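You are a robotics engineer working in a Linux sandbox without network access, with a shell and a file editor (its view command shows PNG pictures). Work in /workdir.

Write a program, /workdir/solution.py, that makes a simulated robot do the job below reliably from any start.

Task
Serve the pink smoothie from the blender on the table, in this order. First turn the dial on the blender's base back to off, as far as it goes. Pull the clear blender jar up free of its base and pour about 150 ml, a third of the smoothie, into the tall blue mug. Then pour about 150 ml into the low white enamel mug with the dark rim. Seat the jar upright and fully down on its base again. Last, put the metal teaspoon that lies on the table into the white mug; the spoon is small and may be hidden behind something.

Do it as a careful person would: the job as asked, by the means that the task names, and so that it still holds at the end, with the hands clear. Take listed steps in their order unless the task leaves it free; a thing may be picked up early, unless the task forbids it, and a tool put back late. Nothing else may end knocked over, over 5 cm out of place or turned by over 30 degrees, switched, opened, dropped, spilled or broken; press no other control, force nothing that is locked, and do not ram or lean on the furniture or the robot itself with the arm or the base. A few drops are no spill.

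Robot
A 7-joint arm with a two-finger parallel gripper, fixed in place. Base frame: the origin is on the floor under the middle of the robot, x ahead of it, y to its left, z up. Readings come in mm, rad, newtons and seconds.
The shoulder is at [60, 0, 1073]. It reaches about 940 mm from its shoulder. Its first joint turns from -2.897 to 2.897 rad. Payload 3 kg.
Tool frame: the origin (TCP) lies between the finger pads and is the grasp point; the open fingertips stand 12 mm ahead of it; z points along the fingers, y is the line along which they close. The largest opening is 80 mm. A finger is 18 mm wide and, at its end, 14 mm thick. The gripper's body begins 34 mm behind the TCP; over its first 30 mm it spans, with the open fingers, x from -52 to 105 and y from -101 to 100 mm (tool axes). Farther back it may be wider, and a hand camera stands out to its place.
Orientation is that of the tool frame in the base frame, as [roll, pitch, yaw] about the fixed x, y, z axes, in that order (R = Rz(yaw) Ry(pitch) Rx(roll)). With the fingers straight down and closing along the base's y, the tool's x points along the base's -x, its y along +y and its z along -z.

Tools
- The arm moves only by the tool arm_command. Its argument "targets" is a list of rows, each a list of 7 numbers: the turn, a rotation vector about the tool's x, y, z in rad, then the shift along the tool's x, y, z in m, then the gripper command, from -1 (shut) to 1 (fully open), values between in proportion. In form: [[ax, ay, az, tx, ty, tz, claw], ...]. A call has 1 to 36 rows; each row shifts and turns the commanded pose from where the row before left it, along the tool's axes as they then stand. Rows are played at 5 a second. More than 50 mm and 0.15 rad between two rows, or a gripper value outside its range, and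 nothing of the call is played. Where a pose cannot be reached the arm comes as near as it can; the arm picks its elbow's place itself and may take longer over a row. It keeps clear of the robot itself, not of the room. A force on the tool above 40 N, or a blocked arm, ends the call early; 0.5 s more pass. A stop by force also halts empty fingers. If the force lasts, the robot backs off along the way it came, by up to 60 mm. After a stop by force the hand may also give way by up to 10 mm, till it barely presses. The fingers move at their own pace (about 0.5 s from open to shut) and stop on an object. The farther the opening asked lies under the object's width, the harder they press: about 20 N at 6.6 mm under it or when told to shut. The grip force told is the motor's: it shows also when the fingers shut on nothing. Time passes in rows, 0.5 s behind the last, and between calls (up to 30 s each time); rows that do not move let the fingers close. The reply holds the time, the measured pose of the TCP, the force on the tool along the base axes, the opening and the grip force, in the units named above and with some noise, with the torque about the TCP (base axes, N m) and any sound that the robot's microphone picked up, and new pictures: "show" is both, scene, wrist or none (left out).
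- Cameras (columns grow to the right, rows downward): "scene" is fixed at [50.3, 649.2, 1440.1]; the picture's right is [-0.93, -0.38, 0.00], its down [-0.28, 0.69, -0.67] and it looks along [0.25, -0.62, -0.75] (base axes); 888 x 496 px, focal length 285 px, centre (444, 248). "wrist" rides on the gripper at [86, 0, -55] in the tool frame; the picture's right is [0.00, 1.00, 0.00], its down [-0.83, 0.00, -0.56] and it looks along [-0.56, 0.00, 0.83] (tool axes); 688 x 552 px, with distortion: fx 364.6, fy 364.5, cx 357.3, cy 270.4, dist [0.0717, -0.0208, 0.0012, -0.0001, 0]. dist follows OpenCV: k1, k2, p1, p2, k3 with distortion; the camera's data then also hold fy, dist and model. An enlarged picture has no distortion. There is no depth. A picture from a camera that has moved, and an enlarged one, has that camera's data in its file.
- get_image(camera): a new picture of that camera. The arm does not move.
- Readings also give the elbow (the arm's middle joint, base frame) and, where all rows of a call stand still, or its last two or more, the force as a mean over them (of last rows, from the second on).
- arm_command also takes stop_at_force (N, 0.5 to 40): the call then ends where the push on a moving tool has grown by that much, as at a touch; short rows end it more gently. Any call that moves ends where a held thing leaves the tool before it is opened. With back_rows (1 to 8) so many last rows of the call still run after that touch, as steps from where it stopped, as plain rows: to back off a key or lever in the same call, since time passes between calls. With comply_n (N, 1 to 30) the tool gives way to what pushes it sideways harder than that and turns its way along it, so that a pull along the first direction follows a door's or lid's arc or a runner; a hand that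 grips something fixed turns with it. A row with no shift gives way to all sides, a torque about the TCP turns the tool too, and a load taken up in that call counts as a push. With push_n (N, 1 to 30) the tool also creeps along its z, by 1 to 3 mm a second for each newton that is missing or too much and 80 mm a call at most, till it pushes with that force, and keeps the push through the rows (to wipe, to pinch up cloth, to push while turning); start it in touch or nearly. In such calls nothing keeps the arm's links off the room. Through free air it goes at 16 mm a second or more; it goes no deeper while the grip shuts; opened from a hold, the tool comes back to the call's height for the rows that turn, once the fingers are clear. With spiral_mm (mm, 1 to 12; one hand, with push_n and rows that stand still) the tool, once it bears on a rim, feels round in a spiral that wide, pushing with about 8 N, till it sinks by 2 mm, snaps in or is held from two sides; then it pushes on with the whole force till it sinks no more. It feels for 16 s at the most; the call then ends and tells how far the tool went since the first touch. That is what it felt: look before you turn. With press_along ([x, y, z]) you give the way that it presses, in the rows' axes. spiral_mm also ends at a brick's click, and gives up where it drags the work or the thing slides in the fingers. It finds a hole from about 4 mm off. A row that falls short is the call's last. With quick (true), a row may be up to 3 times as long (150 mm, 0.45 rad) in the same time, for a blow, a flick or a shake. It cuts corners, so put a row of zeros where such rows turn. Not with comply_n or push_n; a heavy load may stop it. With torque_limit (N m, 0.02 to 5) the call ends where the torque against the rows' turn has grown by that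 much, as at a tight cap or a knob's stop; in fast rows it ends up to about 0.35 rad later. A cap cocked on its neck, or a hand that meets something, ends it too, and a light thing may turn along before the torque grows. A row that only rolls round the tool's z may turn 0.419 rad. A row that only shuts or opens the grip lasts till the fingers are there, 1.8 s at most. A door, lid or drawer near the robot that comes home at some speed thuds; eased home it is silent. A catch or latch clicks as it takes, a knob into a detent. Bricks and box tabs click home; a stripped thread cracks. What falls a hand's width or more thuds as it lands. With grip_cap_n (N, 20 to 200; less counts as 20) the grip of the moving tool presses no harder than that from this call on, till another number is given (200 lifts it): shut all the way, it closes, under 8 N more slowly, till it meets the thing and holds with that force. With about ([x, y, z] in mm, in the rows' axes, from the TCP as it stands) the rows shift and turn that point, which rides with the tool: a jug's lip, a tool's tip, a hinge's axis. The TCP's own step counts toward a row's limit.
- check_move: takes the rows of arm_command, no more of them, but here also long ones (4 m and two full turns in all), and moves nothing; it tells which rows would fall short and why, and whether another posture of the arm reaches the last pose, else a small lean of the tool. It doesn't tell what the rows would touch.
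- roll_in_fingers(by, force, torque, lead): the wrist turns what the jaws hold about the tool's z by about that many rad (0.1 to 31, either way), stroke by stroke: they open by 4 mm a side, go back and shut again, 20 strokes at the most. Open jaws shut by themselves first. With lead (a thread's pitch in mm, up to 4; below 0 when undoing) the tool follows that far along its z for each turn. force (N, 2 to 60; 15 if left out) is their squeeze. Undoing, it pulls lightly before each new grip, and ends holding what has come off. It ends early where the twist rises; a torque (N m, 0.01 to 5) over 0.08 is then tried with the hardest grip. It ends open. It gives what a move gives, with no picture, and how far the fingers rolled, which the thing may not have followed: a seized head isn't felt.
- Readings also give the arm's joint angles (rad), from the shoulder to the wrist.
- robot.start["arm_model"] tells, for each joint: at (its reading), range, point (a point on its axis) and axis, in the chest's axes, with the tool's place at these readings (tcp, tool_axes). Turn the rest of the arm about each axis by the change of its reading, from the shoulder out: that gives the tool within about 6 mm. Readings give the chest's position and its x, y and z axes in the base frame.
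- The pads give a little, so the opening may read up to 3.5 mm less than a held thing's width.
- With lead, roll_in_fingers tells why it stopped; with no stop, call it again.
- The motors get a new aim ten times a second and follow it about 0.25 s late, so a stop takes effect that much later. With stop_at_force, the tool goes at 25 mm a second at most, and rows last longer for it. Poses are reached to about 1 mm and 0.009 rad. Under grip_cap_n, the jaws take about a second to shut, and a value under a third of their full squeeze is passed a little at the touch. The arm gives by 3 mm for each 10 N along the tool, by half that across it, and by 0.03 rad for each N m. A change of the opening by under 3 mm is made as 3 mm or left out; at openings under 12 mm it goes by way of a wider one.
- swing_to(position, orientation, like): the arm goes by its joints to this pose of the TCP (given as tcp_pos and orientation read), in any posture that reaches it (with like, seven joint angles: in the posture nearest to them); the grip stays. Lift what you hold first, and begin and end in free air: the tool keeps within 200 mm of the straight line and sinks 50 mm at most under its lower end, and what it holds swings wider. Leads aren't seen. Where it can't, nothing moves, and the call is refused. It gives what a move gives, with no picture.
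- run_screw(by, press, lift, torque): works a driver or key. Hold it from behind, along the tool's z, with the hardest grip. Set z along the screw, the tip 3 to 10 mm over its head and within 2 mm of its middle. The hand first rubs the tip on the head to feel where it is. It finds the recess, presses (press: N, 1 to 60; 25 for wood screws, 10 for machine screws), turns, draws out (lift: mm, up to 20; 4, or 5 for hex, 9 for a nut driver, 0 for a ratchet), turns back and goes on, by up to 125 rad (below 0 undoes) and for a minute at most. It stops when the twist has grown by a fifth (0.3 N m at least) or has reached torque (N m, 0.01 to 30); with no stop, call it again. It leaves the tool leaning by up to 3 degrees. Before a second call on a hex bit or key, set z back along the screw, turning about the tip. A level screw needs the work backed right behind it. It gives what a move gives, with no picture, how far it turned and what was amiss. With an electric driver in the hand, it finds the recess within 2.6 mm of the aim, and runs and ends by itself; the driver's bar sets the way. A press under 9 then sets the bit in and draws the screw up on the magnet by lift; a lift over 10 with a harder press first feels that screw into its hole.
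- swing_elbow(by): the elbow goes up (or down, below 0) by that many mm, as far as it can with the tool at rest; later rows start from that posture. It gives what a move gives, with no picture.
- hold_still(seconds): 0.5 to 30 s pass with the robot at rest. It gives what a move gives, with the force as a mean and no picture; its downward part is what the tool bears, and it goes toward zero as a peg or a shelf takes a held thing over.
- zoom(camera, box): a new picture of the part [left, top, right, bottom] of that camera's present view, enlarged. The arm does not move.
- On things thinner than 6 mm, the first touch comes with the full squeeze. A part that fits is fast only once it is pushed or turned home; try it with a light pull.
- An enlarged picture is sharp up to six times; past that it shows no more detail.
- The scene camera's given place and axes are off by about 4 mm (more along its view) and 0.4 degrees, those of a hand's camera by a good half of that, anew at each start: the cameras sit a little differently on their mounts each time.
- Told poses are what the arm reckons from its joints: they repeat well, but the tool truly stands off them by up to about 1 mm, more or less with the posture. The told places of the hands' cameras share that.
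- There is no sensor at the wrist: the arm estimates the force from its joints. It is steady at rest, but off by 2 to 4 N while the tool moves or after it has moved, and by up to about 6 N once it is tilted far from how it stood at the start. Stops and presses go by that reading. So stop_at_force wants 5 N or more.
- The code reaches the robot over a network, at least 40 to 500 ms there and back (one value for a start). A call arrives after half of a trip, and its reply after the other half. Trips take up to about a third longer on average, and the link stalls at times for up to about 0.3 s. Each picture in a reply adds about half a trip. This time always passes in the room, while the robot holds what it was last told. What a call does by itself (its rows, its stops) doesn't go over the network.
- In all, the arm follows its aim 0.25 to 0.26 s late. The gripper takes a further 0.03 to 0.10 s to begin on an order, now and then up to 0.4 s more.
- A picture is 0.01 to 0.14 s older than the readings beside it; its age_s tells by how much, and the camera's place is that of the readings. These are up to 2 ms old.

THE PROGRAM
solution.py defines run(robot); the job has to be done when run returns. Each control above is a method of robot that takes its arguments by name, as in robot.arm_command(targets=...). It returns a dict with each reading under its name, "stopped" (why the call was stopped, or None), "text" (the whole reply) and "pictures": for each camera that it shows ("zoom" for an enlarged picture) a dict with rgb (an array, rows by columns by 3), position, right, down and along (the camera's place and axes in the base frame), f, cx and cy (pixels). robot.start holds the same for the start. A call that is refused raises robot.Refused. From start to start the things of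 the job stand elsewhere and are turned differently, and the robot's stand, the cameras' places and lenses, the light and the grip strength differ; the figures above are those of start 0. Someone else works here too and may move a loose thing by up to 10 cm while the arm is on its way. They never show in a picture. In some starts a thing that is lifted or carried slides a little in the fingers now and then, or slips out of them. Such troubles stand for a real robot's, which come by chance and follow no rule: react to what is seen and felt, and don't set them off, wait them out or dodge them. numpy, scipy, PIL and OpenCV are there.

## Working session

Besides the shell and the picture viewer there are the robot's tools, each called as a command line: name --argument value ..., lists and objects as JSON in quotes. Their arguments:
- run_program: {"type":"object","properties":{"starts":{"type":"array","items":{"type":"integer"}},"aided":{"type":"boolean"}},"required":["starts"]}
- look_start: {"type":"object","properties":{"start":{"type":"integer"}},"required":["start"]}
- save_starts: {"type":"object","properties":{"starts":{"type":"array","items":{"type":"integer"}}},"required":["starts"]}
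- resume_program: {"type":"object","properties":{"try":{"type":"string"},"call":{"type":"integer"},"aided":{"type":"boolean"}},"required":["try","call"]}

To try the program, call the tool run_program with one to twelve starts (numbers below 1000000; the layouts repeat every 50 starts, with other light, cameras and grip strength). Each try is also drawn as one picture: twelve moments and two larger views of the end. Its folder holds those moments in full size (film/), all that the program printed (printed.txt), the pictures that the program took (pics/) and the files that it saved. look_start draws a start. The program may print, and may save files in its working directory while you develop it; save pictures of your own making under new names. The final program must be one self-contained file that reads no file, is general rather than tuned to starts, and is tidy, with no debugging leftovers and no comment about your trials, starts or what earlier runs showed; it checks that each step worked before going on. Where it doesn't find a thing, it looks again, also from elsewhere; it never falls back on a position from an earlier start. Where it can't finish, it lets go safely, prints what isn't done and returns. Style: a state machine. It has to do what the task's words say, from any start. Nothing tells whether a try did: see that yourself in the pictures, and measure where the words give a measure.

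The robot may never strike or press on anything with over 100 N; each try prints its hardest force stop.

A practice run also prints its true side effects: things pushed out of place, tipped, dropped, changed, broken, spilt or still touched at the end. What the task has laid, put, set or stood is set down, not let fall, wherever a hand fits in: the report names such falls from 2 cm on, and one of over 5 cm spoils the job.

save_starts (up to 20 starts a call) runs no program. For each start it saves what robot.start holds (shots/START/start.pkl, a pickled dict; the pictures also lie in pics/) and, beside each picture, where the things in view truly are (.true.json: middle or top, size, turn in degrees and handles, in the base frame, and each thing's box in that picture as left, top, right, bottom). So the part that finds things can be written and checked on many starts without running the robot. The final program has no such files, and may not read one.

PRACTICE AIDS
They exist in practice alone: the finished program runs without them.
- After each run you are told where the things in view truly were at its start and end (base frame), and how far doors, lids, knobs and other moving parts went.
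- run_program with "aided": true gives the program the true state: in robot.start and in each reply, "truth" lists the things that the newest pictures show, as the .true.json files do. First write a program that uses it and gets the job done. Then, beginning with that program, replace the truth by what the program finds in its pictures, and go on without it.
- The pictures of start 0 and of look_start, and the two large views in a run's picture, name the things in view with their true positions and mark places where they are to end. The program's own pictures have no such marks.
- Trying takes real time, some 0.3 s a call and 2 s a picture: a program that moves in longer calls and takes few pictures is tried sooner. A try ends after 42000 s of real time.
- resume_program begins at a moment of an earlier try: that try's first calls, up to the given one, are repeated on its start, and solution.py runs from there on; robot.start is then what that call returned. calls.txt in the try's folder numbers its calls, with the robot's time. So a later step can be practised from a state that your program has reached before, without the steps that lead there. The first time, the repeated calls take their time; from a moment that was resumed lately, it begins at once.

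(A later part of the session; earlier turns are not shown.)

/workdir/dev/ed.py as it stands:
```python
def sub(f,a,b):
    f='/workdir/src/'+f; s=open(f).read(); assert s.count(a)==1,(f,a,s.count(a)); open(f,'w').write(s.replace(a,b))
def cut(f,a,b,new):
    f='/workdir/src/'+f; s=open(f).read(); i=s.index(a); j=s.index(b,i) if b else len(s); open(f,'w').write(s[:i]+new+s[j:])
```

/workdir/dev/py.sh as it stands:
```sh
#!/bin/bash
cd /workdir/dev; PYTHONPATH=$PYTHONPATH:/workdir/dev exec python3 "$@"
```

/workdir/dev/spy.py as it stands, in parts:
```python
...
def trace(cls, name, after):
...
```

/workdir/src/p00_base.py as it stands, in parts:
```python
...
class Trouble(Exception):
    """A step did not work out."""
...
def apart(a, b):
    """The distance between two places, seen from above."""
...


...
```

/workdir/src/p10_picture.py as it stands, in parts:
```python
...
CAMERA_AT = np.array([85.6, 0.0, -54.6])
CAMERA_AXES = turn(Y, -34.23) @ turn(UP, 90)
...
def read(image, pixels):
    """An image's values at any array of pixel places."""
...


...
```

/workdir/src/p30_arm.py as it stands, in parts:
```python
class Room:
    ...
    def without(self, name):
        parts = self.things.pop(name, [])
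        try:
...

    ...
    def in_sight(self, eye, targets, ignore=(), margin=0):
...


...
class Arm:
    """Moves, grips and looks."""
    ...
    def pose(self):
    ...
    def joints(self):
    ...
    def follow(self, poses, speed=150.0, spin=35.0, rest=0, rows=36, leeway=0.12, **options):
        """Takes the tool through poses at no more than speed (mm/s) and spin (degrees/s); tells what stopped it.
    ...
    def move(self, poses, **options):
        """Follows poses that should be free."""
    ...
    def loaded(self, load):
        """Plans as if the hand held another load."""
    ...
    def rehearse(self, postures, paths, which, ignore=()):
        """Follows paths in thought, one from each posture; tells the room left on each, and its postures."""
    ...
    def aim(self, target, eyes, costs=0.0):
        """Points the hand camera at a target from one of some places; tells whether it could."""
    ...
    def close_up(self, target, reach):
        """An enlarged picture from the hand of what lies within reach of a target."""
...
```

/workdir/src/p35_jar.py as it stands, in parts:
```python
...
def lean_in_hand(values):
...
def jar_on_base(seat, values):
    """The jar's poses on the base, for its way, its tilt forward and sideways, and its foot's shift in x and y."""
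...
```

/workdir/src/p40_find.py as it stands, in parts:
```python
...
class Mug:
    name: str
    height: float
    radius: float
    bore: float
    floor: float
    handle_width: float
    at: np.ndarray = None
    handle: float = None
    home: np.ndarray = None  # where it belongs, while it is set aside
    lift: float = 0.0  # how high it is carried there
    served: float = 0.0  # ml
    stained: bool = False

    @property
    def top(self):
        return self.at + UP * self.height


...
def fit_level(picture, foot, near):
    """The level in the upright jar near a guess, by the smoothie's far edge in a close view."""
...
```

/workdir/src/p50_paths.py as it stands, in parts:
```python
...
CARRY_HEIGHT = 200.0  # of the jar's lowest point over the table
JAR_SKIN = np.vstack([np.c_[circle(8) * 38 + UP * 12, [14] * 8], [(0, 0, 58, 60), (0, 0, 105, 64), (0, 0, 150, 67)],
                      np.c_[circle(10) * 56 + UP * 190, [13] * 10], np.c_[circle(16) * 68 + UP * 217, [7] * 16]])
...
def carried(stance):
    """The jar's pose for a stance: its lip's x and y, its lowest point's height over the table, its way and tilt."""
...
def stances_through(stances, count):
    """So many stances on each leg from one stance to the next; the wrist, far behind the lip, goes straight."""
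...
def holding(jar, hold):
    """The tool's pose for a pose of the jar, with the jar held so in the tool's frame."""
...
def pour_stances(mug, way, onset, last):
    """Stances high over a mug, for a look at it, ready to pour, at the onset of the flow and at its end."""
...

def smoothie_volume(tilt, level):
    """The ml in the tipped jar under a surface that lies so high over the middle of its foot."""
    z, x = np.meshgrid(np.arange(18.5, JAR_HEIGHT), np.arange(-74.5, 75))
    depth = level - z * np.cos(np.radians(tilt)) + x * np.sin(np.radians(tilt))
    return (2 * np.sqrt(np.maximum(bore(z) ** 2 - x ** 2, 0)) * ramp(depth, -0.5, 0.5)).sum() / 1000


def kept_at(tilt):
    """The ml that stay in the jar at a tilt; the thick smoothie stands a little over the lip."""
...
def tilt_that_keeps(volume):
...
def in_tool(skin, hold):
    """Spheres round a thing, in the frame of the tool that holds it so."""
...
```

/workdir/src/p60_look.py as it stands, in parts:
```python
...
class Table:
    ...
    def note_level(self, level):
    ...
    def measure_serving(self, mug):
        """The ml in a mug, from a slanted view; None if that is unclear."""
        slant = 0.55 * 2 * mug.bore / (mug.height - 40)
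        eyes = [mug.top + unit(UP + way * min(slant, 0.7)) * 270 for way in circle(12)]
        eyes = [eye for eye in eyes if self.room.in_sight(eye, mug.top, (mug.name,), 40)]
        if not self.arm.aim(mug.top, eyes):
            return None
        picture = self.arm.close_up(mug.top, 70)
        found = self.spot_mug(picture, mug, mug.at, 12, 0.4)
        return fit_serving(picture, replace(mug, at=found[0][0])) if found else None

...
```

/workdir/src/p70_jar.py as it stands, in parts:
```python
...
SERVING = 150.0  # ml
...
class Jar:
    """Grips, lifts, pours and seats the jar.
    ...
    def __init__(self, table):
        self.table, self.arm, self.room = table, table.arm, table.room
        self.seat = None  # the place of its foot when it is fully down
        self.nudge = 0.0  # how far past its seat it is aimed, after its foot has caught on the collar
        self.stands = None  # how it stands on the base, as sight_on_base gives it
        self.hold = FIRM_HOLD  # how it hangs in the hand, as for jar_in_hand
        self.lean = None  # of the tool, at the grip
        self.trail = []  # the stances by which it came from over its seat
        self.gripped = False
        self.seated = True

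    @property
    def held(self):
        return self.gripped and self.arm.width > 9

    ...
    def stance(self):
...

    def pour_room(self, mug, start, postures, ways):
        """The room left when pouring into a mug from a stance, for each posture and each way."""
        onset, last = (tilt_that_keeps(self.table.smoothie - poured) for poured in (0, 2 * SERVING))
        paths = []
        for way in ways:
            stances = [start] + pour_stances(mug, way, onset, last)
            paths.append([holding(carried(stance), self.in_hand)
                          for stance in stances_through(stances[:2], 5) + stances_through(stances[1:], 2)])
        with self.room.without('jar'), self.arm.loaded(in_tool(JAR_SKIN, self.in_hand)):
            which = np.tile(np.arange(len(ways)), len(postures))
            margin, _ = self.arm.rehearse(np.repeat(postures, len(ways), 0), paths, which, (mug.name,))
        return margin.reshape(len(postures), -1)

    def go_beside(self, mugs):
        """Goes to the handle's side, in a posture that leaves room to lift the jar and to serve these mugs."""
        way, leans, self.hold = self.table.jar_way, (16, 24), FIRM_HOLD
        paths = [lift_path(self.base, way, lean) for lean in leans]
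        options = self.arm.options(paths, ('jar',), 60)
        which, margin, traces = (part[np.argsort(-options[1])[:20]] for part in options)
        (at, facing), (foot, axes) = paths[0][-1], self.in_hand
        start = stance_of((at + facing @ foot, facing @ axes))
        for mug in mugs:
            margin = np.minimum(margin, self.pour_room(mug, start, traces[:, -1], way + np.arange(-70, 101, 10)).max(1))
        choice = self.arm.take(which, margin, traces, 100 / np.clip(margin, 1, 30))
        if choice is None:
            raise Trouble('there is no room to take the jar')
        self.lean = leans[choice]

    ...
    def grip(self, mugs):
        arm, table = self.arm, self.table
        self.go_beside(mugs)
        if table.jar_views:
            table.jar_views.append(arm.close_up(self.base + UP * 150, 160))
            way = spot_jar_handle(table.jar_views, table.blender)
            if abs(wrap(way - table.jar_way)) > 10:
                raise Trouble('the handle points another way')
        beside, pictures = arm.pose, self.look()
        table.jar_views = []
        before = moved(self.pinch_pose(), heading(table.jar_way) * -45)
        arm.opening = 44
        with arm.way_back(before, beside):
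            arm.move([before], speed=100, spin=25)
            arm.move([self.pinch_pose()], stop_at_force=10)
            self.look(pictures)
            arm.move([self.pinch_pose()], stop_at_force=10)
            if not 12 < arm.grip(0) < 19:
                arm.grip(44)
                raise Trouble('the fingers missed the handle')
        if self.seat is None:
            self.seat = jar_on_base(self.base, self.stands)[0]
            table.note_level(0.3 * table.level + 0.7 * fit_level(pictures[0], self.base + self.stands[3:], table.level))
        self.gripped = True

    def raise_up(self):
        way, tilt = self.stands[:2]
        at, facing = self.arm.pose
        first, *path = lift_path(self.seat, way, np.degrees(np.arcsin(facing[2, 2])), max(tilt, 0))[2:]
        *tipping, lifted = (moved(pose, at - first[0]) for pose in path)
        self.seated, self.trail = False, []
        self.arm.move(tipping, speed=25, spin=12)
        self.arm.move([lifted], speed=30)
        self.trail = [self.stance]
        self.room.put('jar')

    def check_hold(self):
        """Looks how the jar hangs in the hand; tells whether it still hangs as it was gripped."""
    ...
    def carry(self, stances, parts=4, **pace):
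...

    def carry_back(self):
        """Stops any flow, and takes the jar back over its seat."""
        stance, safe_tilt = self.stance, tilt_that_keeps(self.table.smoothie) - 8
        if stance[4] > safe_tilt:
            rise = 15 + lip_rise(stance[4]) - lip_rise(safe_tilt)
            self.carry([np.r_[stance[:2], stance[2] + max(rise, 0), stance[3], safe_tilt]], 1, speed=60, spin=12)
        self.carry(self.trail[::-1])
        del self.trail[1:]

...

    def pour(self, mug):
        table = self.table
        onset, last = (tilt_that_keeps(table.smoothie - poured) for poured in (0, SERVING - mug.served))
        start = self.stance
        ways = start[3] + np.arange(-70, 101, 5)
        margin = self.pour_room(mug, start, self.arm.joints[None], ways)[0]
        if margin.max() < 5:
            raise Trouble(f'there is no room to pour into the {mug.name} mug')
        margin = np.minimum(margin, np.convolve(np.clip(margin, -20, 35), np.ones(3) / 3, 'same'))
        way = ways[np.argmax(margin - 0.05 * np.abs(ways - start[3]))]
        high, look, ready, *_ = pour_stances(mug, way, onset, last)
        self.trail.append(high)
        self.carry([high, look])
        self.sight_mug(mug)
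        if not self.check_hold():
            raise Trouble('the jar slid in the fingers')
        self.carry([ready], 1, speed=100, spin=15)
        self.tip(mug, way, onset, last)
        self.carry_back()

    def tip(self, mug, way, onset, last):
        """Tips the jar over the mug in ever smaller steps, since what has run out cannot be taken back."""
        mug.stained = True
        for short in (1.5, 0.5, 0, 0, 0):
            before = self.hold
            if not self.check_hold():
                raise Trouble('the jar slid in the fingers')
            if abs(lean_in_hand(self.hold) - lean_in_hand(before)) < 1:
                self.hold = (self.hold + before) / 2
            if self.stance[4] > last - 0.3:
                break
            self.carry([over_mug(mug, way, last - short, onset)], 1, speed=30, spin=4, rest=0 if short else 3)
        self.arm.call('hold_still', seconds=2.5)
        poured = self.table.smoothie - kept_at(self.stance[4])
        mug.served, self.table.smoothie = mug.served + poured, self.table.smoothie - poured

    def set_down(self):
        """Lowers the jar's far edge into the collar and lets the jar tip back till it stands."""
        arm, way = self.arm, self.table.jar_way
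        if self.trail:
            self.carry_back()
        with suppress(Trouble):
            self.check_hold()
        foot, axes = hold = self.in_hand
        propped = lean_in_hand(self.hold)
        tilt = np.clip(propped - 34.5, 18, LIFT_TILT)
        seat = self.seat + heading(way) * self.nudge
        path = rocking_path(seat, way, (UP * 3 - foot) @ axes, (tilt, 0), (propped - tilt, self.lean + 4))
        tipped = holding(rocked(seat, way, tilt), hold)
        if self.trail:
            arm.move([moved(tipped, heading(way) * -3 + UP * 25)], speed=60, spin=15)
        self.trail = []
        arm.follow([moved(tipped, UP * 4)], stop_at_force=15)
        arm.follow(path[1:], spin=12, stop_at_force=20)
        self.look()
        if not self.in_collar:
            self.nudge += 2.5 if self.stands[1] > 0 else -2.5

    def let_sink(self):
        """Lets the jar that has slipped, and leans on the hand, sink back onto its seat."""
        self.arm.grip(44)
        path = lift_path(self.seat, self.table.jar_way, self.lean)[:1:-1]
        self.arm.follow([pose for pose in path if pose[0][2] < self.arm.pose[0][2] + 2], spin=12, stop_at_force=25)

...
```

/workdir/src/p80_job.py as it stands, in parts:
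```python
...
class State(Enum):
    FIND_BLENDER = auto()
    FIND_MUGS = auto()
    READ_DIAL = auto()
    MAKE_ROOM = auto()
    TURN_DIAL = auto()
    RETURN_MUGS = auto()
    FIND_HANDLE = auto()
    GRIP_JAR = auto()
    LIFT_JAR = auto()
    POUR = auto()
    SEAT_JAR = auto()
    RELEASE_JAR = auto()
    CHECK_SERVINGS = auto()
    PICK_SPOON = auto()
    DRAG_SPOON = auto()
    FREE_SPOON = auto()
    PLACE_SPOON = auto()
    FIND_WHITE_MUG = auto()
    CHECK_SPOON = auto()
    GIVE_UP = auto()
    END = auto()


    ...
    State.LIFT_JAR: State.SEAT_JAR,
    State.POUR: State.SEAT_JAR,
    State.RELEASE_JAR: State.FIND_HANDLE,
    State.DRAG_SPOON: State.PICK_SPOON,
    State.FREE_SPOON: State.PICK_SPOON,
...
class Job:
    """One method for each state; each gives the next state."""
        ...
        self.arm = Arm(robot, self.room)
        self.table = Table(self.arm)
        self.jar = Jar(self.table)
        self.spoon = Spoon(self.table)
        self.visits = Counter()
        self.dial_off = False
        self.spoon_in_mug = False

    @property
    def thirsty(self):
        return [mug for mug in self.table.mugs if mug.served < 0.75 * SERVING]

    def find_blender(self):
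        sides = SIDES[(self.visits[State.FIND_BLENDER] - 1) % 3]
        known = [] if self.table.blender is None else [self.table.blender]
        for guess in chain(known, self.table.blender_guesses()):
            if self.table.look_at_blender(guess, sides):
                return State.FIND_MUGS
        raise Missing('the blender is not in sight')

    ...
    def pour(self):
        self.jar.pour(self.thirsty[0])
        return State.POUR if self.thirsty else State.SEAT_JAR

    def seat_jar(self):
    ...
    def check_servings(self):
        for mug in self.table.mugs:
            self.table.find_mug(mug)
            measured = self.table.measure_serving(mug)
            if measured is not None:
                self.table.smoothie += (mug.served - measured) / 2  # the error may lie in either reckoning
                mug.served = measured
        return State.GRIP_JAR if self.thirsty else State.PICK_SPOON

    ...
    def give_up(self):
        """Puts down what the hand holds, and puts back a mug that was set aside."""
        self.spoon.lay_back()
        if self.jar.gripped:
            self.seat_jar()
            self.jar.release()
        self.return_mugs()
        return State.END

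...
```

```bash
cd /workdir; dev/py.sh - <<'E'
from ed import *
sub('p40_find.py',"    stained: bool = False\n","    pours: int = 0\n    thirsty: bool = True\n")
sub('p40_find.py',"mug.stained","mug.pours")
sub('p50_paths.py','''def smoothie_volume(''','''def peek_stance(mug, hold, way, tilt, side):
    """The stance in which the hand camera sees into a mug past one side of the jar, and the camera's place then."""
    at, facing = holding(carried((0, 0, CARRY_HEIGHT, way, tilt)), hold)
    eye, ray = at + facing @ CAMERA_AT, facing @ CAMERA_AXES @ (0.55 * side, 0.5, 1)
    shift = mug.top - eye - ray * (mug.top - eye)[2] / ray[2]
    return np.r_[shift[:2], CARRY_HEIGHT, way, tilt], eye + shift


def smoothie_volume(''')
sub('p60_look.py','''        if not self.arm.aim(mug.top, eyes):
            return None
        picture = self.arm.close_up(mug.top, 70)
''','''        return self.read_serving(mug) if self.arm.aim(mug.top, eyes) else None

    def read_serving(self, mug):
        """The ml in a mug, as seen from where the hand is; None if that is unclear."""
        picture = self.arm.close_up(mug.top, 70)
''')
sub('p70_jar.py',"""        self.seat = None  # the place of its foot when it is fully down
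""","")
sub('p70_jar.py',"""    @property
    def base(self):
        return""",'''    @property
    def seat(self):
        """The place of its foot when it is fully down."""
        return''')
cut('p70_jar.py','    def pour_room(','    def go_beside(','''    def room_on(self, routes, postures, ignore=()):
        """The room left when it is carried through some lists of stances, for each posture and each list."""
        paths = [[holding(carried(stance), self.in_hand) for stance in route] for route in routes]
        with self.room.without('jar'), self.arm.loaded(in_tool(JAR_SKIN, self.in_hand)):
            which = np.tile(np.arange(len(paths)), len(postures))
            margin, _ = self.arm.rehearse(np.repeat(postures, len(paths), 0), paths, which, ignore)
        return margin.reshape(len(postures), -1)

    def pour_room(self, mug, start, postures, ways):
        """The room left when pouring into a mug from a stance, for each posture and each way."""
        onset, last = (tilt_that_keeps(self.table.smoothie - poured) for poured in (0, 2 * SERVING))
        routes = [[start, *pour_stances(mug, way, onset, last)] for way in ways]
        routes = [stances_through(route[:2], 5) + stances_through(route[1:], 2) for route in routes]
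        return self.room_on(routes, postures, (mug.name,))

''')
sub('p70_jar.py',"""        if self.seat is None:
            self.seat = jar_on_base(self.base, self.stands)[0]
            table.note_level(0.3 * table.level + 0.7 * fit_level(pictures[0], self.base + self.stands[3:], table.level))
        self.gripped = True
""","""        if not self.handled:
            table.note_level(0.3 * table.level + 0.7 * fit_level(pictures[0], self.base + self.stands[3:], table.level))
        if not self.handled or self.seated and np.hypot(*self.stands[3:5]) > 5:  # more than its play in the collar
            table.blender = table.blender + [*self.stands[3:5], 0]
        self.gripped = self.handled = True
""")
sub('p70_jar.py',"""        self.gripped = False
        self.seated = True
""","""        self.gripped, self.handled = False, False
        self.seated = True
""")
sub('p70_jar.py',"""        self.arm.move(tipping, speed=25, spin=12)
""","""        if not self.in_collar:
            self.arm.move(tipping, speed=25, spin=12)
        elif self.arm.follow(tipping, speed=25, spin=12, rows=2, leeway=0.05):
            self.gripped = False
            raise Trouble('the jar does not tip freely')
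""")
sub('p70_jar.py','''    def carry_back(self):
        """Stops any flow, and takes the jar back over its seat."""
''','''    def stop_flow(self):
''')
sub('p70_jar.py',"""spin=12)
        self.carry(self.trail[::-1])
""","""spin=12)

    def carry_back(self):
        self.stop_flow()
        self.carry(self.trail[::-1])
""")
sub('p70_jar.py',"""    def pour(self, mug):
        table = self.table
        onset, last = (tilt_that_keeps(table.smoothie - poured) for poured in (0, SERVING - mug.served))
""",'''    def pour(self, mug, amount):
        """Pours some ml into a mug, and ends high over it."""
        onset, last = (tilt_that_keeps(self.table.smoothie - poured) for poured in (0, amount))
''')
sub('p70_jar.py',"""        self.tip(mug, way, onset, last)
        self.carry_back()
""","""        self.tip(mug, way, onset, last)
        self.stop_flow()
        self.carry([high])
""")
sub('p70_jar.py',"mug.stained = True","mug.pours += 1")
sub('p70_jar.py',"""        poured = self.table.smoothie - kept_at(self.stance[4])
        mug.served, self.table.smoothie = mug.served + poured, self.table.smoothie - poured
""",'''        poured = max(self.table.smoothie - kept_at(self.stance[4]), 0)
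        mug.served, self.table.smoothie = mug.served + poured, self.table.smoothie - poured

    def peek_into(self, mug):
        """The ml in a mug, as seen past the jar in the hand; None if there is no room for that or it is unclear."""
        start = self.stance
        tilt = min(lean_in_hand(self.hold) + 14, tilt_that_keeps(self.table.smoothie) - 9)
        peeks = [peek_stance(mug, self.in_hand, start[3] + swerve, tilt, side)
                 for swerve, side in product(range(-50, 51, 10), (1, -1))]
        routes = [stances_through([start, stance], 4) for stance, _ in peeks]
        margin = self.room_on(routes, self.arm.joints[None])[0]
        margin *= [self.room.in_sight(eye, mug.top, (mug.name,), 40) for _, eye in peeks]
        if margin.max() < 10:
            return None
        detour = np.array([apart(holding(carried(stance), self.in_hand)[0], self.arm.pose[0]) for stance, _ in peeks])
        self.carry([peeks[np.argmax(np.minimum(margin, 35) - 0.02 * detour)][0]], speed=100, spin=20)
        return self.table.read_serving(mug)
''')
f='/workdir/src/p70_jar.py'; s=open(f).read(); open(f,'w').write(s.replace('self.base','self.seat'))
sub('p80_job.py',"    POUR = auto()\n","    POUR = auto()\n    CHECK_POUR = auto()\n")
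sub('p80_job.py',"    State.POUR: State.SEAT_JAR,\n","    State.POUR: State.SEAT_JAR,\n    State.CHECK_POUR: State.SEAT_JAR,\n")
sub('p80_job.py',"if mug.served < 0.75 * SERVING]","if mug.thirsty]")
sub('p80_job.py',"""        self.jar.pour(self.thirsty[0])
        return State.POUR if self.thirsty else State.SEAT_JAR
""",'''        mug = self.thirsty[0]
        share = 1 if self.table.blue.pours else 0.94  # the first pour is the least sure, and can only be topped up
        self.jar.pour(mug, share * SERVING - mug.served)
        return State.CHECK_POUR

    def check_pour(self):
        mug = self.thirsty[0]
        measured = self.jar.peek_into(mug)
        if measured is not None and abs(measured - mug.served) < SERVING / 3:
            mug.served = measured
        mug.thirsty = mug.served < 0.9 * SERVING and mug.pours < 2
        self.jar.carry_back()
        return State.POUR if self.thirsty else State.SEAT_JAR
''')
sub('p80_job.py',"""                mug.served = measured
        return State.GRIP_JAR""","""                mug.served, mug.thirsty = measured, measured < 0.75 * SERVING
        return State.GRIP_JAR""")
E
awk 'length>120{print FILENAME": "FNR}' src/*.py; sed -n 108,145p src/p70_jar.py; cat dev/mk.sh
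```

```text
            table.jar_views.append(arm.close_up(self.seat + UP * 150, 160))
            way = spot_jar_handle(table.jar_views, table.blender)
            if abs(wrap(way - table.jar_way)) > 10:
                raise Trouble('the handle points another way')
        beside, pictures = arm.pose, self.look()
        table.jar_views = []
        before = moved(self.pinch_pose(), heading(table.jar_way) * -45)
        arm.opening = 44
        with arm.way_back(before, beside):
            arm.move([before], speed=100, spin=25)
            arm.move([self.pinch_pose()], stop_at_force=10)
            self.look(pictures)
            arm.move([self.pinch_pose()], stop_at_force=10)
            if not 12 < arm.grip(0) < 19:
                arm.grip(44)
                raise Trouble('the fingers missed the handle')
        if not self.handled:
            table.note_level(0.3 * table.level + 0.7 * fit_level(pictures[0], self.seat + self.stands[3:], table.level))
        if not self.handled or self.seated and np.hypot(*self.stands[3:5]) > 5:  # more than its play in the collar
            table.blender = table.blender + [*self.stands[3:5], 0]
        self.gripped = self.handled = True

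    def raise_up(self):
        way, tilt = self.stands[:2]
        at, facing = self.arm.pose
        first, *path = lift_path(self.seat, way, np.degrees(np.arcsin(facing[2, 2])), max(tilt, 0))[2:]
        *tipping, lifted = (moved(pose, at - first[0]) for pose in path)
        self.seated, self.trail = False, []
        if not self.in_collar:
            self.arm.move(tipping, speed=25, spin=12)
        elif self.arm.follow(tipping, speed=25, spin=12, rows=2, leeway=0.05):
            self.gripped = False
            raise Trouble('the jar does not tip freely')
        self.arm.move([lifted], speed=30)
        self.trail = [self.stance]
        self.room.put('jar')

    def check_hold(self):
#!/bin/bash
# mk.sh [extra files] -> solution.py
cd /workdir; cat src/p*.py "$@" > solution.py; python3 -m pyflakes solution.py 2>/dev/null; python3 -c "import ast;ast.parse(open('solution.py').read())"
```

```bash
cd /workdir; dev/py.sh - <<'E'
from ed import *
sub('p70_jar.py',"""            self.gripped = False
            raise Trouble('the jar does not tip""","""            self.arm.grip(44)
            raise Trouble('the jar does not tip""")
sub('p70_jar.py',"self.gripped and self.arm.width > 9","self.gripped and 9 < self.arm.width < 25")
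E
cat > dev/nopour2.py <<'E'
def _tip(self, mug, *a): mug.served = 150; mug.pours += 1
Jar.tip = _tip
Job.check_servings = lambda self: State.GRIP_JAR if self.thirsty else State.END
LIMIT = 3600
E
cat >> dev/spy.py <<'E'
trace(Jar, 'room_on', lambda j, r, routes, *a: r[0].round() if len(routes) == 22 else '')
trace(Jar, 'peek_into', lambda j, r, m: (m.name, 'reckoned %.0f' % m.served, 'peeked', r and round(r), j.stance))
_follow = Arm.follow
def _f(self, poses, **k):
    if k.get('rows') != 2: return _follow(self, poses, **k)
    global offset
    o, errs = offset, []
    def spy_offset(a, b):
        r = o(a, b)
        if np.allclose(a[0], self.pose[0]) and sys._getframe(1).f_code.co_name == 'follow': errs.append(np.linalg.norm(r, axis=1) * [57.3, 1])
        return r
    offset = spy_offset
    try: return _follow(self, poses, **k)
    finally: offset = o; print('   > tipping errs', np.array(errs).T.tolist() and np.array(errs).T.round(1).tolist())
Arm.follow = _f
E
dev/mk.sh dev/spy.py dev/nopour2.py
```

```text
(no output)
```

run_program --starts '[7010,7017,7030,8007,8012,8021,8003,8033]'

```text
start 7010: the program ran to its end; ended at 190 s after 123 calls; force stops 0; side effects: none; picture: runs/046_start7010/film.png
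truly, at the start (base frame, mm): blender dial middle [502.0, 363.0, 821.0], turned to 60.0 degrees (shut 0.0, open 60.0); blender jar middle [476.0, 448.0, 1006.0], turned 8.0 degrees; tall mug middle [354.0, 239.0, 823.0], turned -138.0 degrees; enamel mug middle [324.0, 740.0, 800.0], turned -169.0 degrees; coffee spoon middle [355.0, 493.0, 767.0], turned -88.0 degrees
truly, at the end (base frame, mm): blender dial middle [502.0, 363.0, 821.0], turned to 0.0 degrees (shut 0.0, open 60.0); blender jar middle [476.0, 450.0, 1006.0], turned 7.0 degrees; tall mug middle [356.0, 240.0, 823.0], turned -136.0 degrees; enamel mug middle [324.0, 740.0, 800.0], turned -169.0 degrees; coffee spoon middle [355.0, 493.0, 767.0], turned -88.0 degrees; cordless blender middle [490.0, 450.0, 838.0], turned 8.0 degrees; blender lid middle [485.0, 660.0, 777.0], turned 0.0 degrees; white cap middle [685.0, 665.0, 1029.0], turned 20.0 degrees
truly, parts that move: blender dial turns from 0 (shut) to 60 (open) degrees: 60 at the start, -0 to 60 on the way, 0 at the end

start 7017: the program ran to its end; ended at 203 s after 122 calls; force stops 0; side effects: none; picture: runs/046_start7017/film.png
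truly, at the start (base frame, mm): blender dial middle [502.0, 413.0, 821.0], turned to 60.0 degrees (shut 0.0, open 60.0); blender jar middle [476.0, 498.0, 1006.0], turned 8.0 degrees; tall mug middle [496.0, 265.0, 823.0], turned 85.0 degrees; enamel mug middle [309.0, 556.0, 800.0], turned -43.0 degrees; coffee spoon middle [273.0, 308.0, 767.0], turned -106.0 degrees; casserole lid middle [535.0, 15.0, 919.0], turned 0.0 degrees; cordless blender middle [490.0, 500.0, 838.0], turned 8.0 degrees; clear wrap middle [336.0, 100.0, 763.0], its own corners [[254.0, 0.0, 760.0], [387.0, -18.0, 761.0], [419.0, 199.0, 760.0], [284.0, 218.0, 762.0]], 97% lying open; glass casserole middle [535.0, 15.0, 828.0], turned 0.0 degrees
truly, at the end (base frame, mm): blender dial middle [502.0, 413.0, 821.0], turned to 0.0 degrees (shut 0.0, open 60.0); blender jar middle [473.0, 501.0, 1006.0], turned 7.0 degrees; tall mug middle [497.0, 265.0, 823.0], turned 82.0 degrees; enamel mug middle [309.0, 556.0, 800.0], turned -43.0 degrees; coffee spoon middle [273.0, 308.0, 767.0], turned -106.0 degrees; cordless blender middle [490.0, 500.0, 838.0], turned 8.0 degrees; blender lid middle [485.0, 710.0, 777.0], turned 0.0 degrees; white cap middle [685.0, 715.0, 1029.0], turned 20.0 degrees
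truly, parts that move: blender dial turns from 0 (shut) to 60 (open) degrees: 60 at the start, -0 to 60 on the way, 0 at the end

start 7030: the program ran to its end; ended at 210 s after 119 calls; force stops 1, the hardest at 40 N; side effects: none; picture: runs/046_start7030/film.png
truly, at the start (base frame, mm): blender dial middle [502.0, 463.0, 821.0], turned to 60.0 degrees (shut 0.0, open 60.0); blender jar middle [476.0, 548.0, 1006.0], turned 8.0 degrees; tall mug middle [338.0, 379.0, 823.0], turned -24.0 degrees; enamel mug middle [299.0, 642.0, 800.0], turned -37.0 degrees; coffee spoon middle [454.0, 361.0, 767.0], turned 105.0 degrees
truly, at the end (base frame, mm): blender dial middle [502.0, 463.0, 821.0], turned to 0.0 degrees (shut 0.0, open 60.0); blender jar middle [474.0, 550.0, 1006.0], turned 8.0 degrees; tall mug middle [336.0, 381.0, 823.0], turned -23.0 degrees; enamel mug middle [299.0, 642.0, 800.0], turned -37.0 degrees; coffee spoon middle [454.0, 361.0, 767.0], turned 105.0 degrees; cordless blender middle [490.0, 550.0, 838.0], turned 8.0 degrees; blender lid middle [485.0, 760.0, 777.0], turned 0.0 degrees; white cap middle [685.0, 765.0, 1029.0], turned 20.0 degrees
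truly, parts that move: blender dial turns from 0 (shut) to 60 (open) degrees: 60 at the start, -0 to 60 on the way, 0 at the end

start 8007: the program ran to its end; ended at 185 s after 105 calls; force stops 0; side effects: spilled 425 ml or g; something was spilt; picture: runs/046_start8007/film.png
truly, at the start (base frame, mm): blender dial middle [413.0, -452.0, 821.0], turned to 60.0 degrees (shut 0.0, open 60.0); blender jar middle [498.0, -426.0, 1006.0], turned -82.0 degrees; tall mug middle [246.0, -484.0, 823.0], turned -9.0 degrees; enamel mug middle [781.0, -258.0, 800.0], turned -41.0 degrees; coffee spoon middle [438.0, -213.0, 767.0], turned -173.0 degrees; cordless blender middle [500.0, -440.0, 838.0], turned -82.0 degrees
truly, at the end (base frame, mm): blender dial middle [413.0, -451.0, 821.0], turned to 0.0 degrees (shut 0.0, open 60.0); blender jar middle [107.0, -274.0, 812.0], turned -77.0 degrees; tall mug middle [247.0, -480.0, 823.0], turned -6.0 degrees; enamel mug middle [781.0, -258.0, 800.0], turned -41.0 degrees; blender seat top [500.0, -440.0, 895.0], turned -82.0 degrees; coffee spoon middle [438.0, -213.0, 767.0], turned -173.0 degrees; casserole lid middle [9.0, -497.0, 919.0], turned -88.0 degrees; cordless blender middle [500.0, -440.0, 838.0], turned -82.0 degrees; clear bag middle [425.0, -615.0, 808.0]; lid middle [515.0, -715.0, 988.0], turned -40.0 degrees; blender paddle middle [198.0, -274.0, 817.0], turned to -0.1 degrees (shut 0.0, open 360.0); small pot lid middle [175.0, -735.0, 893.0], turned -90.0 degrees; napkin ring middle [425.0, -589.0, 777.0], turned -90.0 degrees; clear food tub middle [322.0, -703.0, 820.0], turned -90.0 degrees; napkin ring middle [425.0, -641.0, 777.0], turned -90.0 degrees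; red cap middle [385.0, -808.0, 935.0], turned -82.0 degrees
truly, parts that move: blender dial turns from 0 (shut) to 60 (open) degrees: 60 at the start, -0 to 60 on the way, 0 at the end; blender paddle turns from 0 (shut) to 360 (open) degrees: -0.1 at the start, -0.1 to -0.1 on the way, -0.1 at the end

start 8012: the program ran to its end; ended at 199 s after 115 calls; force stops 0; side effects: none; picture: runs/046_start8012/film.png
truly, at the start (base frame, mm): blender dial middle [363.0, -502.0, 821.0], turned to 60.0 degrees (shut 0.0, open 60.0); blender jar middle [448.0, -476.0, 1006.0], turned -82.0 degrees; tall mug middle [268.0, -284.0, 823.0], turned -66.0 degrees; enamel mug middle [535.0, -269.0, 800.0], turned 38.0 degrees; coffee spoon middle [400.0, -290.0, 767.0], turned -90.0 degrees; cordless blender middle [450.0, -490.0, 838.0], turned -82.0 degrees
truly, at the end (base frame, mm): blender dial middle [363.0, -502.0, 821.0], turned to 0.0 degrees (shut 0.0, open 60.0); blender jar middle [451.0, -473.0, 1006.0], turned -82.0 degrees; tall mug middle [268.0, -284.0, 823.0], turned -66.0 degrees; enamel mug middle [535.0, -269.0, 800.0], turned 38.0 degrees; coffee spoon middle [400.0, -290.0, 767.0], turned -90.0 degrees; cordless blender middle [450.0, -490.0, 838.0], turned -82.0 degrees; blender lid middle [660.0, -485.0, 777.0], turned -90.0 degrees; white cap middle [665.0, -685.0, 1029.0], turned -70.0 degrees
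truly, parts that move: blender dial turns from 0 (shut) to 60 (open) degrees: 60 at the start, -0 to 60 on the way, 0 at the end

start 8021: the program ran to its end; ended at 221 s after 137 calls; force stops 0; side effects: none; picture: runs/046_start8021/film.png
truly, at the start (base frame, mm): blender dial middle [502.0, 463.0, 821.0], turned to 60.0 degrees (shut 0.0, open 60.0); blender jar middle [476.0, 548.0, 1006.0], turned 8.0 degrees; tall mug middle [493.0, 358.0, 823.0], turned -134.0 degrees; enamel mug middle [287.0, 708.0, 800.0], turned 40.0 degrees; coffee spoon middle [277.0, 519.0, 767.0], turned -112.0 degrees
truly, at the end (base frame, mm): blender dial middle [502.0, 463.0, 821.0], turned to 0.0 degrees (shut 0.0, open 60.0); blender jar middle [479.0, 549.0, 1006.0], turned 6.0 degrees; tall mug middle [493.0, 357.0, 823.0], turned -134.0 degrees; enamel mug middle [287.0, 708.0, 800.0], turned 40.0 degrees; coffee spoon middle [277.0, 519.0, 767.0], turned -112.0 degrees; cordless blender middle [490.0, 550.0, 838.0], turned 8.0 degrees; blender lid middle [485.0, 760.0, 777.0], turned 0.0 degrees; white cap middle [685.0, 765.0, 1029.0], turned 20.0 degrees
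truly, parts that move: blender dial turns from 0 (shut) to 60 (open) degrees: 60 at the start, 0 to 60 on the way, 0 at the end

start 8003: the program ran to its end; ended at 234 s after 127 calls; force stops 0; side effects: none; picture: runs/046_start8003/film.png
truly, at the start (base frame, mm): blender dial middle [502.0, 363.0, 821.0], turned to 60.0 degrees (shut 0.0, open 60.0); blender jar middle [476.0, 448.0, 1006.0], turned 8.0 degrees; tall mug middle [513.0, 234.0, 823.0], turned 73.0 degrees; enamel mug middle [269.0, 417.0, 800.0], turned -4.0 degrees; coffee spoon middle [288.0, 240.0, 767.0], turned 35.0 degrees
truly, at the end (base frame, mm): blender dial middle [502.0, 363.0, 821.0], turned to 0.0 degrees (shut 0.0, open 60.0); blender jar middle [475.0, 450.0, 1006.0], turned 5.0 degrees; tall mug middle [516.0, 235.0, 823.0], turned 71.0 degrees; enamel mug middle [269.0, 417.0, 800.0], turned -4.0 degrees; coffee spoon middle [288.0, 240.0, 767.0], turned 35.0 degrees; cordless blender middle [490.0, 450.0, 838.0], turned 8.0 degrees; blender lid middle [485.0, 660.0, 777.0], turned 0.0 degrees; white cap middle [685.0, 665.0, 1029.0], turned 20.0 degrees; gallon jug middle [680.0, 677.0, 891.0], turned 20.0 degrees
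truly, parts that move: blender dial turns from 0 (shut) to 60 (open) degrees: 60 at the start, -0 to 60 on the way, 0 at the end

start 8033: the program ran to its end; ended at 152 s after 86 calls; force stops 0; side effects: none; picture: runs/046_start8033/film.png
truly, at the start (base frame, mm): blender dial middle [502.0, 363.0, 821.0], turned to 60.0 degrees (shut 0.0, open 60.0); blender jar middle [476.0, 448.0, 1006.0], turned 8.0 degrees; tall mug middle [270.0, 298.0, 823.0], turned 153.0 degrees; enamel mug middle [292.0, 740.0, 800.0], turned 29.0 degrees; coffee spoon middle [278.0, 419.0, 767.0], turned -16.0 degrees
truly, at the end (base frame, mm): blender dial middle [502.0, 363.0, 821.0], turned to 0.0 degrees (shut 0.0, open 60.0); blender jar middle [475.0, 450.0, 1006.0], turned 8.0 degrees; tall mug middle [270.0, 298.0, 823.0], turned 153.0 degrees; enamel mug middle [292.0, 740.0, 800.0], turned 29.0 degrees; coffee spoon middle [278.0, 419.0, 767.0], turned -16.0 degrees; cordless blender middle [490.0, 450.0, 838.0], turned 8.0 degrees; blender lid middle [485.0, 660.0, 777.0], turned 0.0 degrees; white cap middle [685.0, 665.0, 1029.0], turned 20.0 degrees
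truly, parts that move: blender dial turns from 0 (shut) to 60 (open) degrees: 60 at the start, -0 to 60 on the way, 0 at the end
```

```bash
cd /workdir; grep -h "tipping errs" runs/046_start*/log.txt; grep -H "peek_into" runs/046_start*/log.txt | cut -c1-150; echo; sed -n '/== GRIP_JAR/,$p' runs/046_start8007/log.txt | cut -c1-230 | head -80
```

```text
   > tipping errs [[0.4, 1.1, 0.9, 0.8, 0.5, 0.5, 0.4, 0.4, 1.4], [4.3, 1.5, 1.0, 1.7, 1.0, 0.5, 0.9, 1.7, 3.2]]
   > tipping errs [[0.9, 0.6, 0.7, 0.7, 0.6, 0.6, 0.5, 0.7, 1.0], [4.3, 1.1, 0.6, 1.2, 1.2, 1.0, 1.3, 2.1, 2.8]]
   > tipping errs [[0.4, 0.6, 0.6, 0.9, 0.8, 0.8, 0.6, 0.9, 0.9], [4.3, 1.3, 1.5, 0.9, 0.9, 1.9, 1.4, 1.1, 1.8]]
   > tipping errs [[0.9, 0.7, 1.0, 1.0, 0.9, 1.0, 0.8, 0.6, 1.4], [4.3, 1.1, 0.9, 0.7, 0.9, 1.0, 1.2, 1.1, 2.2]]
   > tipping errs [[0.4, 0.5, 0.4, 0.4, 0.4, 0.3, 0.3, 0.4, 0.6], [4.3, 1.5, 0.3, 0.9, 0.5, 0.7, 1.1, 1.4, 2.2]]
   > tipping errs [[0.9, 0.2, 0.1, 0.3, 0.3, 0.2, 0.3, 0.3, 0.6], [4.3, 1.2, 0.5, 1.1, 0.7, 1.0, 1.6, 1.7, 2.4]]
   > tipping errs [[0.9, 0.7, 0.5, 0.3, 0.4, 0.5, 0.4, 0.3, 1.1], [4.3, 1.0, 0.8, 1.1, 1.2, 1.6, 1.8, 1.9, 3.2]]
   > tipping errs [[0.9, 0.3, 0.4, 0.7, 0.4, 0.8, 0.5, 0.7, 0.6], [4.3, 1.9, 1.8, 1.6, 1.4, 1.5, 0.9, 1.2, 0.7]]
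   > tipping errs [[0.4, 0.3, 0.6, 0.2, 0.8, 0.6, 0.5, 0.7, 1.1], [4.3, 2.3, 2.0, 1.9, 1.6, 1.8, 0.9, 2.0, 2.5]]
runs/046_start7010/log.txt:  #104 zoom t-1.0 real834 cpu0.0 read_serving<peek_into<g
runs/046_start7010/log.txt:   > peek_into ('blue', 'reckoned 150', 'peeked', None, array([439.9, 451.8, 199.1,   6.5,  61.3]))
runs/046_start7010/log.txt:  #113 zoom t-1.0 real1598 cpu0.0 read_serving<peek_into<g
runs/046_start7010/log.txt:   > peek_into ('white', 'reckoned 150', 'peeked', None, array([206.6, 928. , 199.9,  57.4,  61.7]))
runs/046_start7017/log.txt:  #103 zoom t-1.0 real987 cpu0.0 read_serving<peek_into<g
runs/046_start7017/log.txt:   > peek_into ('blue', 'reckoned 150', 'peeked', None, array([490.8, 456. , 199.1,  26.8,  61.8]))
runs/046_start7017/log.txt:  #112 zoom t-1.0 real1722 cpu0.0 read_serving<peek_into<g
runs/046_start7017/log.txt:   > peek_into ('white', 'reckoned 150', 'peeked', None, array([251.5, 778.8, 199.7,  31.2,  61.5]))
runs/046_start7030/log.txt:  #100 zoom t-1.0 real1056 cpu0.0 read_serving<peek_into<g
runs/046_start7030/log.txt:   > peek_into ('blue', 'reckoned 150', 'peeked', None, array([397.1, 579.6, 199.2,   1.2,  61.4]))
runs/046_start7030/log.txt:  #109 zoom t-1.0 real1728 cpu0.0 read_serving<peek_into<g
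runs/046_start7030/log.txt:   > peek_into ('white', 'reckoned 150', 'peeked', None, array([368.4, 440.7, 200.4,   3.3,  61.2]))
runs/046_start8003/log.txt:  #99 zoom t-1.0 real988 cpu0.0 read_serving<peek_into<g
runs/046_start8003/log.txt:   > peek_into ('blue', 'reckoned 150', 'peeked', None, array([506.9, 429.8, 199.6,  26.9,  61.5]))
runs/046_start8003/log.txt:  #108 zoom t-1.0 real1785 cpu0.0 read_serving<peek_into<g
runs/046_start8003/log.txt:   > peek_into ('white', 'reckoned 150', 'peeked', None, array([304.3, 642.1, 199. ,   6.6,  61.5]))
runs/046_start8012/log.txt:  #63 zoom t-1.0 real657 cpu0.0 read_serving<peek_into<g
runs/046_start8012/log.txt:   > peek_into ('blue', 'reckoned 150', 'peeked', None, array([ 137. , -101.4,  200.5, -167.3,   61.9]))
runs/046_start8012/log.txt:  #105 zoom t-1.0 real2061 cpu0.0 read_serving<peek_into<g
runs/046_start8012/log.txt:   > peek_into ('white', 'reckoned 150', 'peeked', None, array([ 742.9, -252. ,  199.1,  -62.6,   61.7]))
runs/046_start8021/log.txt:  #100 zoom t-1.0 real864 cpu0.0 read_serving<peek_into<g
runs/046_start8021/log.txt:   > peek_into ('blue', 'reckoned 150', 'peeked', None, array([437.6, 561.3, 199.6,  42.3,  61.3]))
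runs/046_start8021/log.txt:  #109 zoom t-1.0 real1643 cpu0.0 read_serving<peek_into<g
runs/046_start8021/log.txt:   > peek_into ('white', 'reckoned 150', 'peeked', None, array([130.2, 864.1, 198.8,  52.4,  61.3]))
runs/046_start8033/log.txt:  #67 zoom t-1.0 real615 cpu0.0 read_serving<peek_into<g
runs/046_start8033/log.txt:   > peek_into ('blue', 'reckoned 150', 'peeked', None, array([ 96.4, 203. , 200.1, -91.8,  61.4]))
runs/046_start8033/log.txt:  #76 zoom t-1.0 real1356 cpu0.0 read_serving<peek_into<g
runs/046_start8033/log.txt:   > peek_into ('white', 'reckoned 150', 'peeked', None, array([133.6, 903.2, 199.1,  60.7,  61.4]))

== GRIP_JAR 112.4
  #66 swing_to t114.7 real266 cpu0.3 qerr 0.00
  #67 get_image t-1.0 real268 cpu0.0 look_at_mug<g<find_mug
  #68 zoom t-1.0 real271 cpu0.2 look_at_mug<g<find_mug
   > spot_mug [(0, np.float64(0.85))]
   > look_at_mug (True, 'blue', array([ 230.3, -477.3,  760. ]), array([ 230.1, -477.5,  760. ]), np.float64(-8.000000000000025), array([nan, nan, nan]))
  #69 swing_to t118.0 real276 cpu0.3 qerr 0.01
  #70 swing_to t120.1 real280 cpu0.0 qerr 0.01
  #71 get_image t-1.0 real282 cpu0.0 look_at_mug<g<find_mug
  #72 zoom t-1.0 real285 cpu0.1 look_at_mug<g<find_mug
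   > spot_mug [(0, np.float64(0.9))]
   > look_at_mug (True, 'white', array([ 771.2, -247.6,  760. ]), array([ 770.9, -247.5,  760. ]), np.float64(-41.00000000000001), array([nan, nan, nan]))
   > pour_room ('blue', np.float64(39.966994438905346), '')
   > pour_room ('white', np.float64(45.05890157508952), '')
  #73 swing_to t123.9 real290 cpu1.4 qerr 0.02
  #74 swing_to t125.4 real293 cpu0.0 qerr 0.02
  #75 zoom t-1.0 real295 cpu0.0 grip<grip_jar<g
  #76 zoom t-1.0 real300 cpu1.3 look<g<grip
   > look (array([247.6,   0.2,   0.1,  -2.3,  -0.8,  -1.8]), {'centre': None, 'yaw': None, 'tilt': None, 'handles': None})
  #77 arm_command t129.7 real303 cpu0.3 rows5 p[ 556.  -303.3 1018.8] F[3.8 2.2 3.4] w44.0
  #78 arm_command t132.3 real307 cpu0.0 rows2 p[ 539.  -345.3 1019.9] F[3.  3.3 2.8] w44.0
  #79 zoom t-1.0 real309 cpu0.0 look<g<grip
   > look (array([248. ,  -0.1,   0.2,  -1.7,  -0.9,  -1.1]), {'centre': None, 'yaw': None, 'tilt': None, 'handles': None})
  #80 arm_command t134.3 real312 cpu0.6 rows1 p[ 538.9 -344.1 1018.4] F[2.7 2.7 3.1] w44.0
  #81 arm_command t135.6 real315 cpu0.0 rows2 p[ 538.7 -344.2 1018.4] F[2.5 2.8 3.2] w15.7
== LIFT_JAR 135.6
  #82 arm_command t136.8 real318 cpu0.0 rows2 p[ 537.3 -349.2 1023.7] F[ 0.6  2.6 -4.1] w15.8
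  #83 arm_command t138.0 real321 cpu0.0 rows2 p[ 534.6 -354.7 1031.8] F[ 1.2  2.7 -5.5] w16.0
  #84 arm_command t139.2 real323 cpu0.0 rows2 p[ 533.  -360.  1037.2] F[ 0.6  2.1 -5.7] w16.0
  #85 arm_command t140.3 real326 cpu0.0 rows2 p[ 530.5 -365.9 1043.9] F[ 0.5  3.6 -4.3] w16.0
  #86 arm_command t141.6 real331 cpu0.0 rows2 p[ 528.1 -371.6 1049.4] F[ 2.3  5.7 -3.3] w16.0
  #87 arm_command t142.8 real335 cpu0.0 rows2 p[ 526.  -377.4 1054.9] F[ 2.3  3.5 -3.3] w16.0
  #88 arm_command t143.9 real337 cpu0.0 rows2 p[ 523.7 -382.9 1059.9] F[3.4 4.3 0.8] w16.0
  #89 arm_command t145.1 real340 cpu0.0 rows2 p[ 521.8 -387.8 1064.1] F[ 4.2  6.  -0.9] w16.0
   > tipping errs [[0.4, 0.5, 0.4, 0.4, 0.4, 0.3, 0.3, 0.4, 0.6], [4.3, 1.5, 0.3, 0.9, 0.5, 0.7, 1.1, 1.4, 2.2]]
  #90 arm_command t148.1 real348 cpu0.0 rows11 p[ 520.4 -388.1 1128. ] F[ 2.9  0.5 -7. ] w16.0
  #91 zoom t-1.0 real350 cpu0.0 check_hold<g<lift_jar
   > check_hold (np.True_, array([126.1,  -1.1,  -2. ,  -1.4,   0.3,  -0.1]), array([ 441.5, -572.3,  200.3, -112.4,   19.3]), {'centre': None, 'yaw': None, 'tilt': None, 'handles': None})
== POUR 148.1
   > pour_room ('blue', np.float64(42.25503292279281), array([-100.,  -29.,  -29.,  -33.,  -20.,  -34.,  -33.,  -33.,  -21.,   -9.,    6.,   23.,   40.,   42.,   30.,    6.,  -19.,  -21.,  -19.,  -24.,  -15.,  -20., -100., -100., 
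       -100., -100., -100., -100., -100., -100., -100., -100.]))
  #92 arm_command t151.3 real556 cpu0.9 rows12 p[ 388.7 -330.6 1154.7] F[0.1 1.8 1.7] w0.0 | heard: thud STOP stopped in row 6: the held thing left the tool; the commanded pose is now the measured one
POUR: stopped in row 6: the held thing left the tool; the commanded pose is now the measured one
== SEAT_JAR 151.3
  #93 arm_command t152.8 real1071 cpu0.0 rows2 p[ 388.7 -331.  1154.5] F[-0.4  1.5  1.7] w43.8
  #94 arm_command t164.7 real2349 cpu0.0 rows16 p[ 539.2 -344.  1018.7] F[1.6 1.9 1.7] w43.8
== RELEASE_JAR 164.7
  #95 arm_command t165.9 real2434 cpu0.0 rows2 p[ 539.1 -344.2 1018.8] F[1.7 1.8 1.9] w43.8
  #96 arm_command t169.2 real2656 cpu0.0 rows12 p[ 578.5 -249.  1080.7] F[1.7 2.  1.8] w43.8
  #97 zoom t-1.0 real2685 cpu0.0 look<g<release
RELEASE_JAR: the jar does not stand as expected
== FIND_HANDLE 169.2
  #98 swing_to t172.5 real2891 cpu0.9 qerr 0.00
  #99 zoom t-1.0 real2915 cpu0.0 side_view<<genexpr><find_jar_handle
  #100 swing_to t175.0 real3048 cpu0.1 qerr 0.05
  #101 swing_to t177.0 real3187 cpu0.0 qerr 0.04
  #102 zoom t-1.0 real3211 cpu0.0 side_view<<genexpr><find_jar_handle
  #103 swing_to t180.3 real3386 cpu0.1 qerr 0.18
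  #104 zoom t-1.0 real3410 cpu0.0 side_view<<genexpr><find_jar_handle
== GRIP_JAR 180.3
  #105 swing_to t184.5 real3648 cpu1.7 qerr 0.02
Traceback (most recent call last):
  File "solution.py", line 2360, in run
    try: _run(Spy(robot))
         ~~~~^^^^^^^^^^^^
  File "solution.py", line 2274, in run
    state = getattr(job, state.name.lower())()
  File "solution.py", line 2352, in g
    return f(self)
  File "solution.py", line 2164, in grip_jar
    self.table.find_mug(mug)
    ~~~~~~~~~~~~~~~~~~~^^^^^
  File "solution.py", line 1406, in find_mug
    if mug.at is not None and self.look_at_mug(mug, mug.at):
                              ~~~~~~~~~~~~~~~~^^^^^^^^^^^^^
  File "solution.py", line 2329, in g
    r = f(self, *a, **k)
  File "solution.py", line 1379, in look_at_mug
    wide = self.arm.picture()
  File "solution.py", line 542, in picture
```

```bash
cd /workdir; grep -n -B6 -A8 "STOP" runs/046_start7030/log.txt | cut -c1-230 | head -120; grep -H -E "^[A-Z_]+:" runs/046_start*/log.txt | cut -c1-200
```

```text
42-  #29 zoom t-1.0 real115 cpu0.0 confirm_mug<shift_mug<<genexpr>
43-   > spot_mug [(1, np.float64(0.82))]
44-  #30 arm_command t52.9 real117 cpu0.0 rows3 p[285.8 374.4 903.9] F[1.6 1.1 0.7] w30.1
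45-  #31 zoom t-1.0 real119 cpu0.0 confirm_mug<shift_mug<<genexpr>
46-   > spot_mug [(0, np.float64(0.68))]
47-  #32 arm_command t55.2 real123 cpu0.0 rows1 p[286.2 374.8 879.8] F[0.5 0.9 1.4] w30.1
48:  #33 arm_command t56.3 real126 cpu0.0 rows2 p[285.6 374.3 881. ] F[-0.9 -1.3  2.9] w5.3 STOP stopped in row 1: the force on the tool passed its limit at 40 N (the readings are from af
49-  #34 arm_command t57.5 real130 cpu0.0 rows2 p[286.7 374.3 892. ] F[ 2.   0.6 -4.6] w5.3
50-  #35 arm_command t60.9 real139 cpu0.0 rows3 p[230.3 407.  891.2] F[ 3.6  0.5 -2.9] w5.3
51-  #36 arm_command t63.3 real145 cpu0.0 rows8 p[230.7 405.4 880. ] F[ 1.2 -0.3 -0.8] w5.3
52-   > touch 1.1
53-  #37 arm_command t64.7 real148 cpu0.0 rows2 p[231.1 405.1 879. ] F[ 1.8 -0.4  1.9] w30.3
54-  #38 arm_command t66.2 real150 cpu0.0 rows4 p[231.3 404.6 949.6] F[ 1.2 -0.1 -0.2] w30.3
55-  #39 swing_to t68.6 real154 cpu0.3 qerr 0.01
56-  #40 get_image t-1.0 real155 cpu0.0 look_at_mug<g<find_mug
--
61-== TURN_DIAL 68.6
62-  #42 swing_to t72.2 real162 cpu0.3 qerr 0.04
63-  #43 swing_to t74.7 real165 cpu0.0 qerr 0.07
64-  #44 arm_command t76.1 real168 cpu0.0 rows2 p[481.4 395.9 942.9] F[2.6 2.4 0.7] w0.0
65-  #45 arm_command t78.2 real171 cpu0.0 rows7 p[478.5 415.7 851.5] F[1.8 1.3 0.1] w0.0
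66-  #46 arm_command t80.3 real175 cpu0.0 rows2 p[473.4 440.4 828.8] F[4.5 2.  0.8] w0.0
67:  #47 arm_command t86.0 real187 cpu0.0 rows30 p[484.5 440.6 814. ] F[0.  0.6 1.9] w0.0 STOP stopped in row 24: the force on the tool changed by as much as was asked; the commanded po
68-  #48 arm_command t90.0 real194 cpu0.0 rows16 p[481.3 396.8 942.1] F[2.  1.5 0.2] w0.0
69-== READ_DIAL 90.0
70-  #49 swing_to t92.2 real199 cpu0.2 qerr 0.05
71-  #50 zoom t-1.0 real201 cpu0.0 read_dial<g<read_dial
72-   > read_dial (np.float64(-1.3509923851201262), array([504. , 451.6, 822.1]), None)
73-== RETURN_MUGS 92.2
74-  #51 swing_to t95.2 real208 cpu0.3 qerr 0.01
75-  #52 get_image t-1.0 real210 cpu0.0 look_at_mug<g<find_mug
runs/046_start8007/log.txt:POUR: stopped in row 6: the held thing left the tool; the commanded pose is now the measured one
runs/046_start8007/log.txt:RELEASE_JAR: the jar does not stand as expected
runs/046_start8012/log.txt:POUR: the jar slid in the fingers
runs/046_start8021/log.txt:LIFT_JAR: the jar slid in the fingers
```

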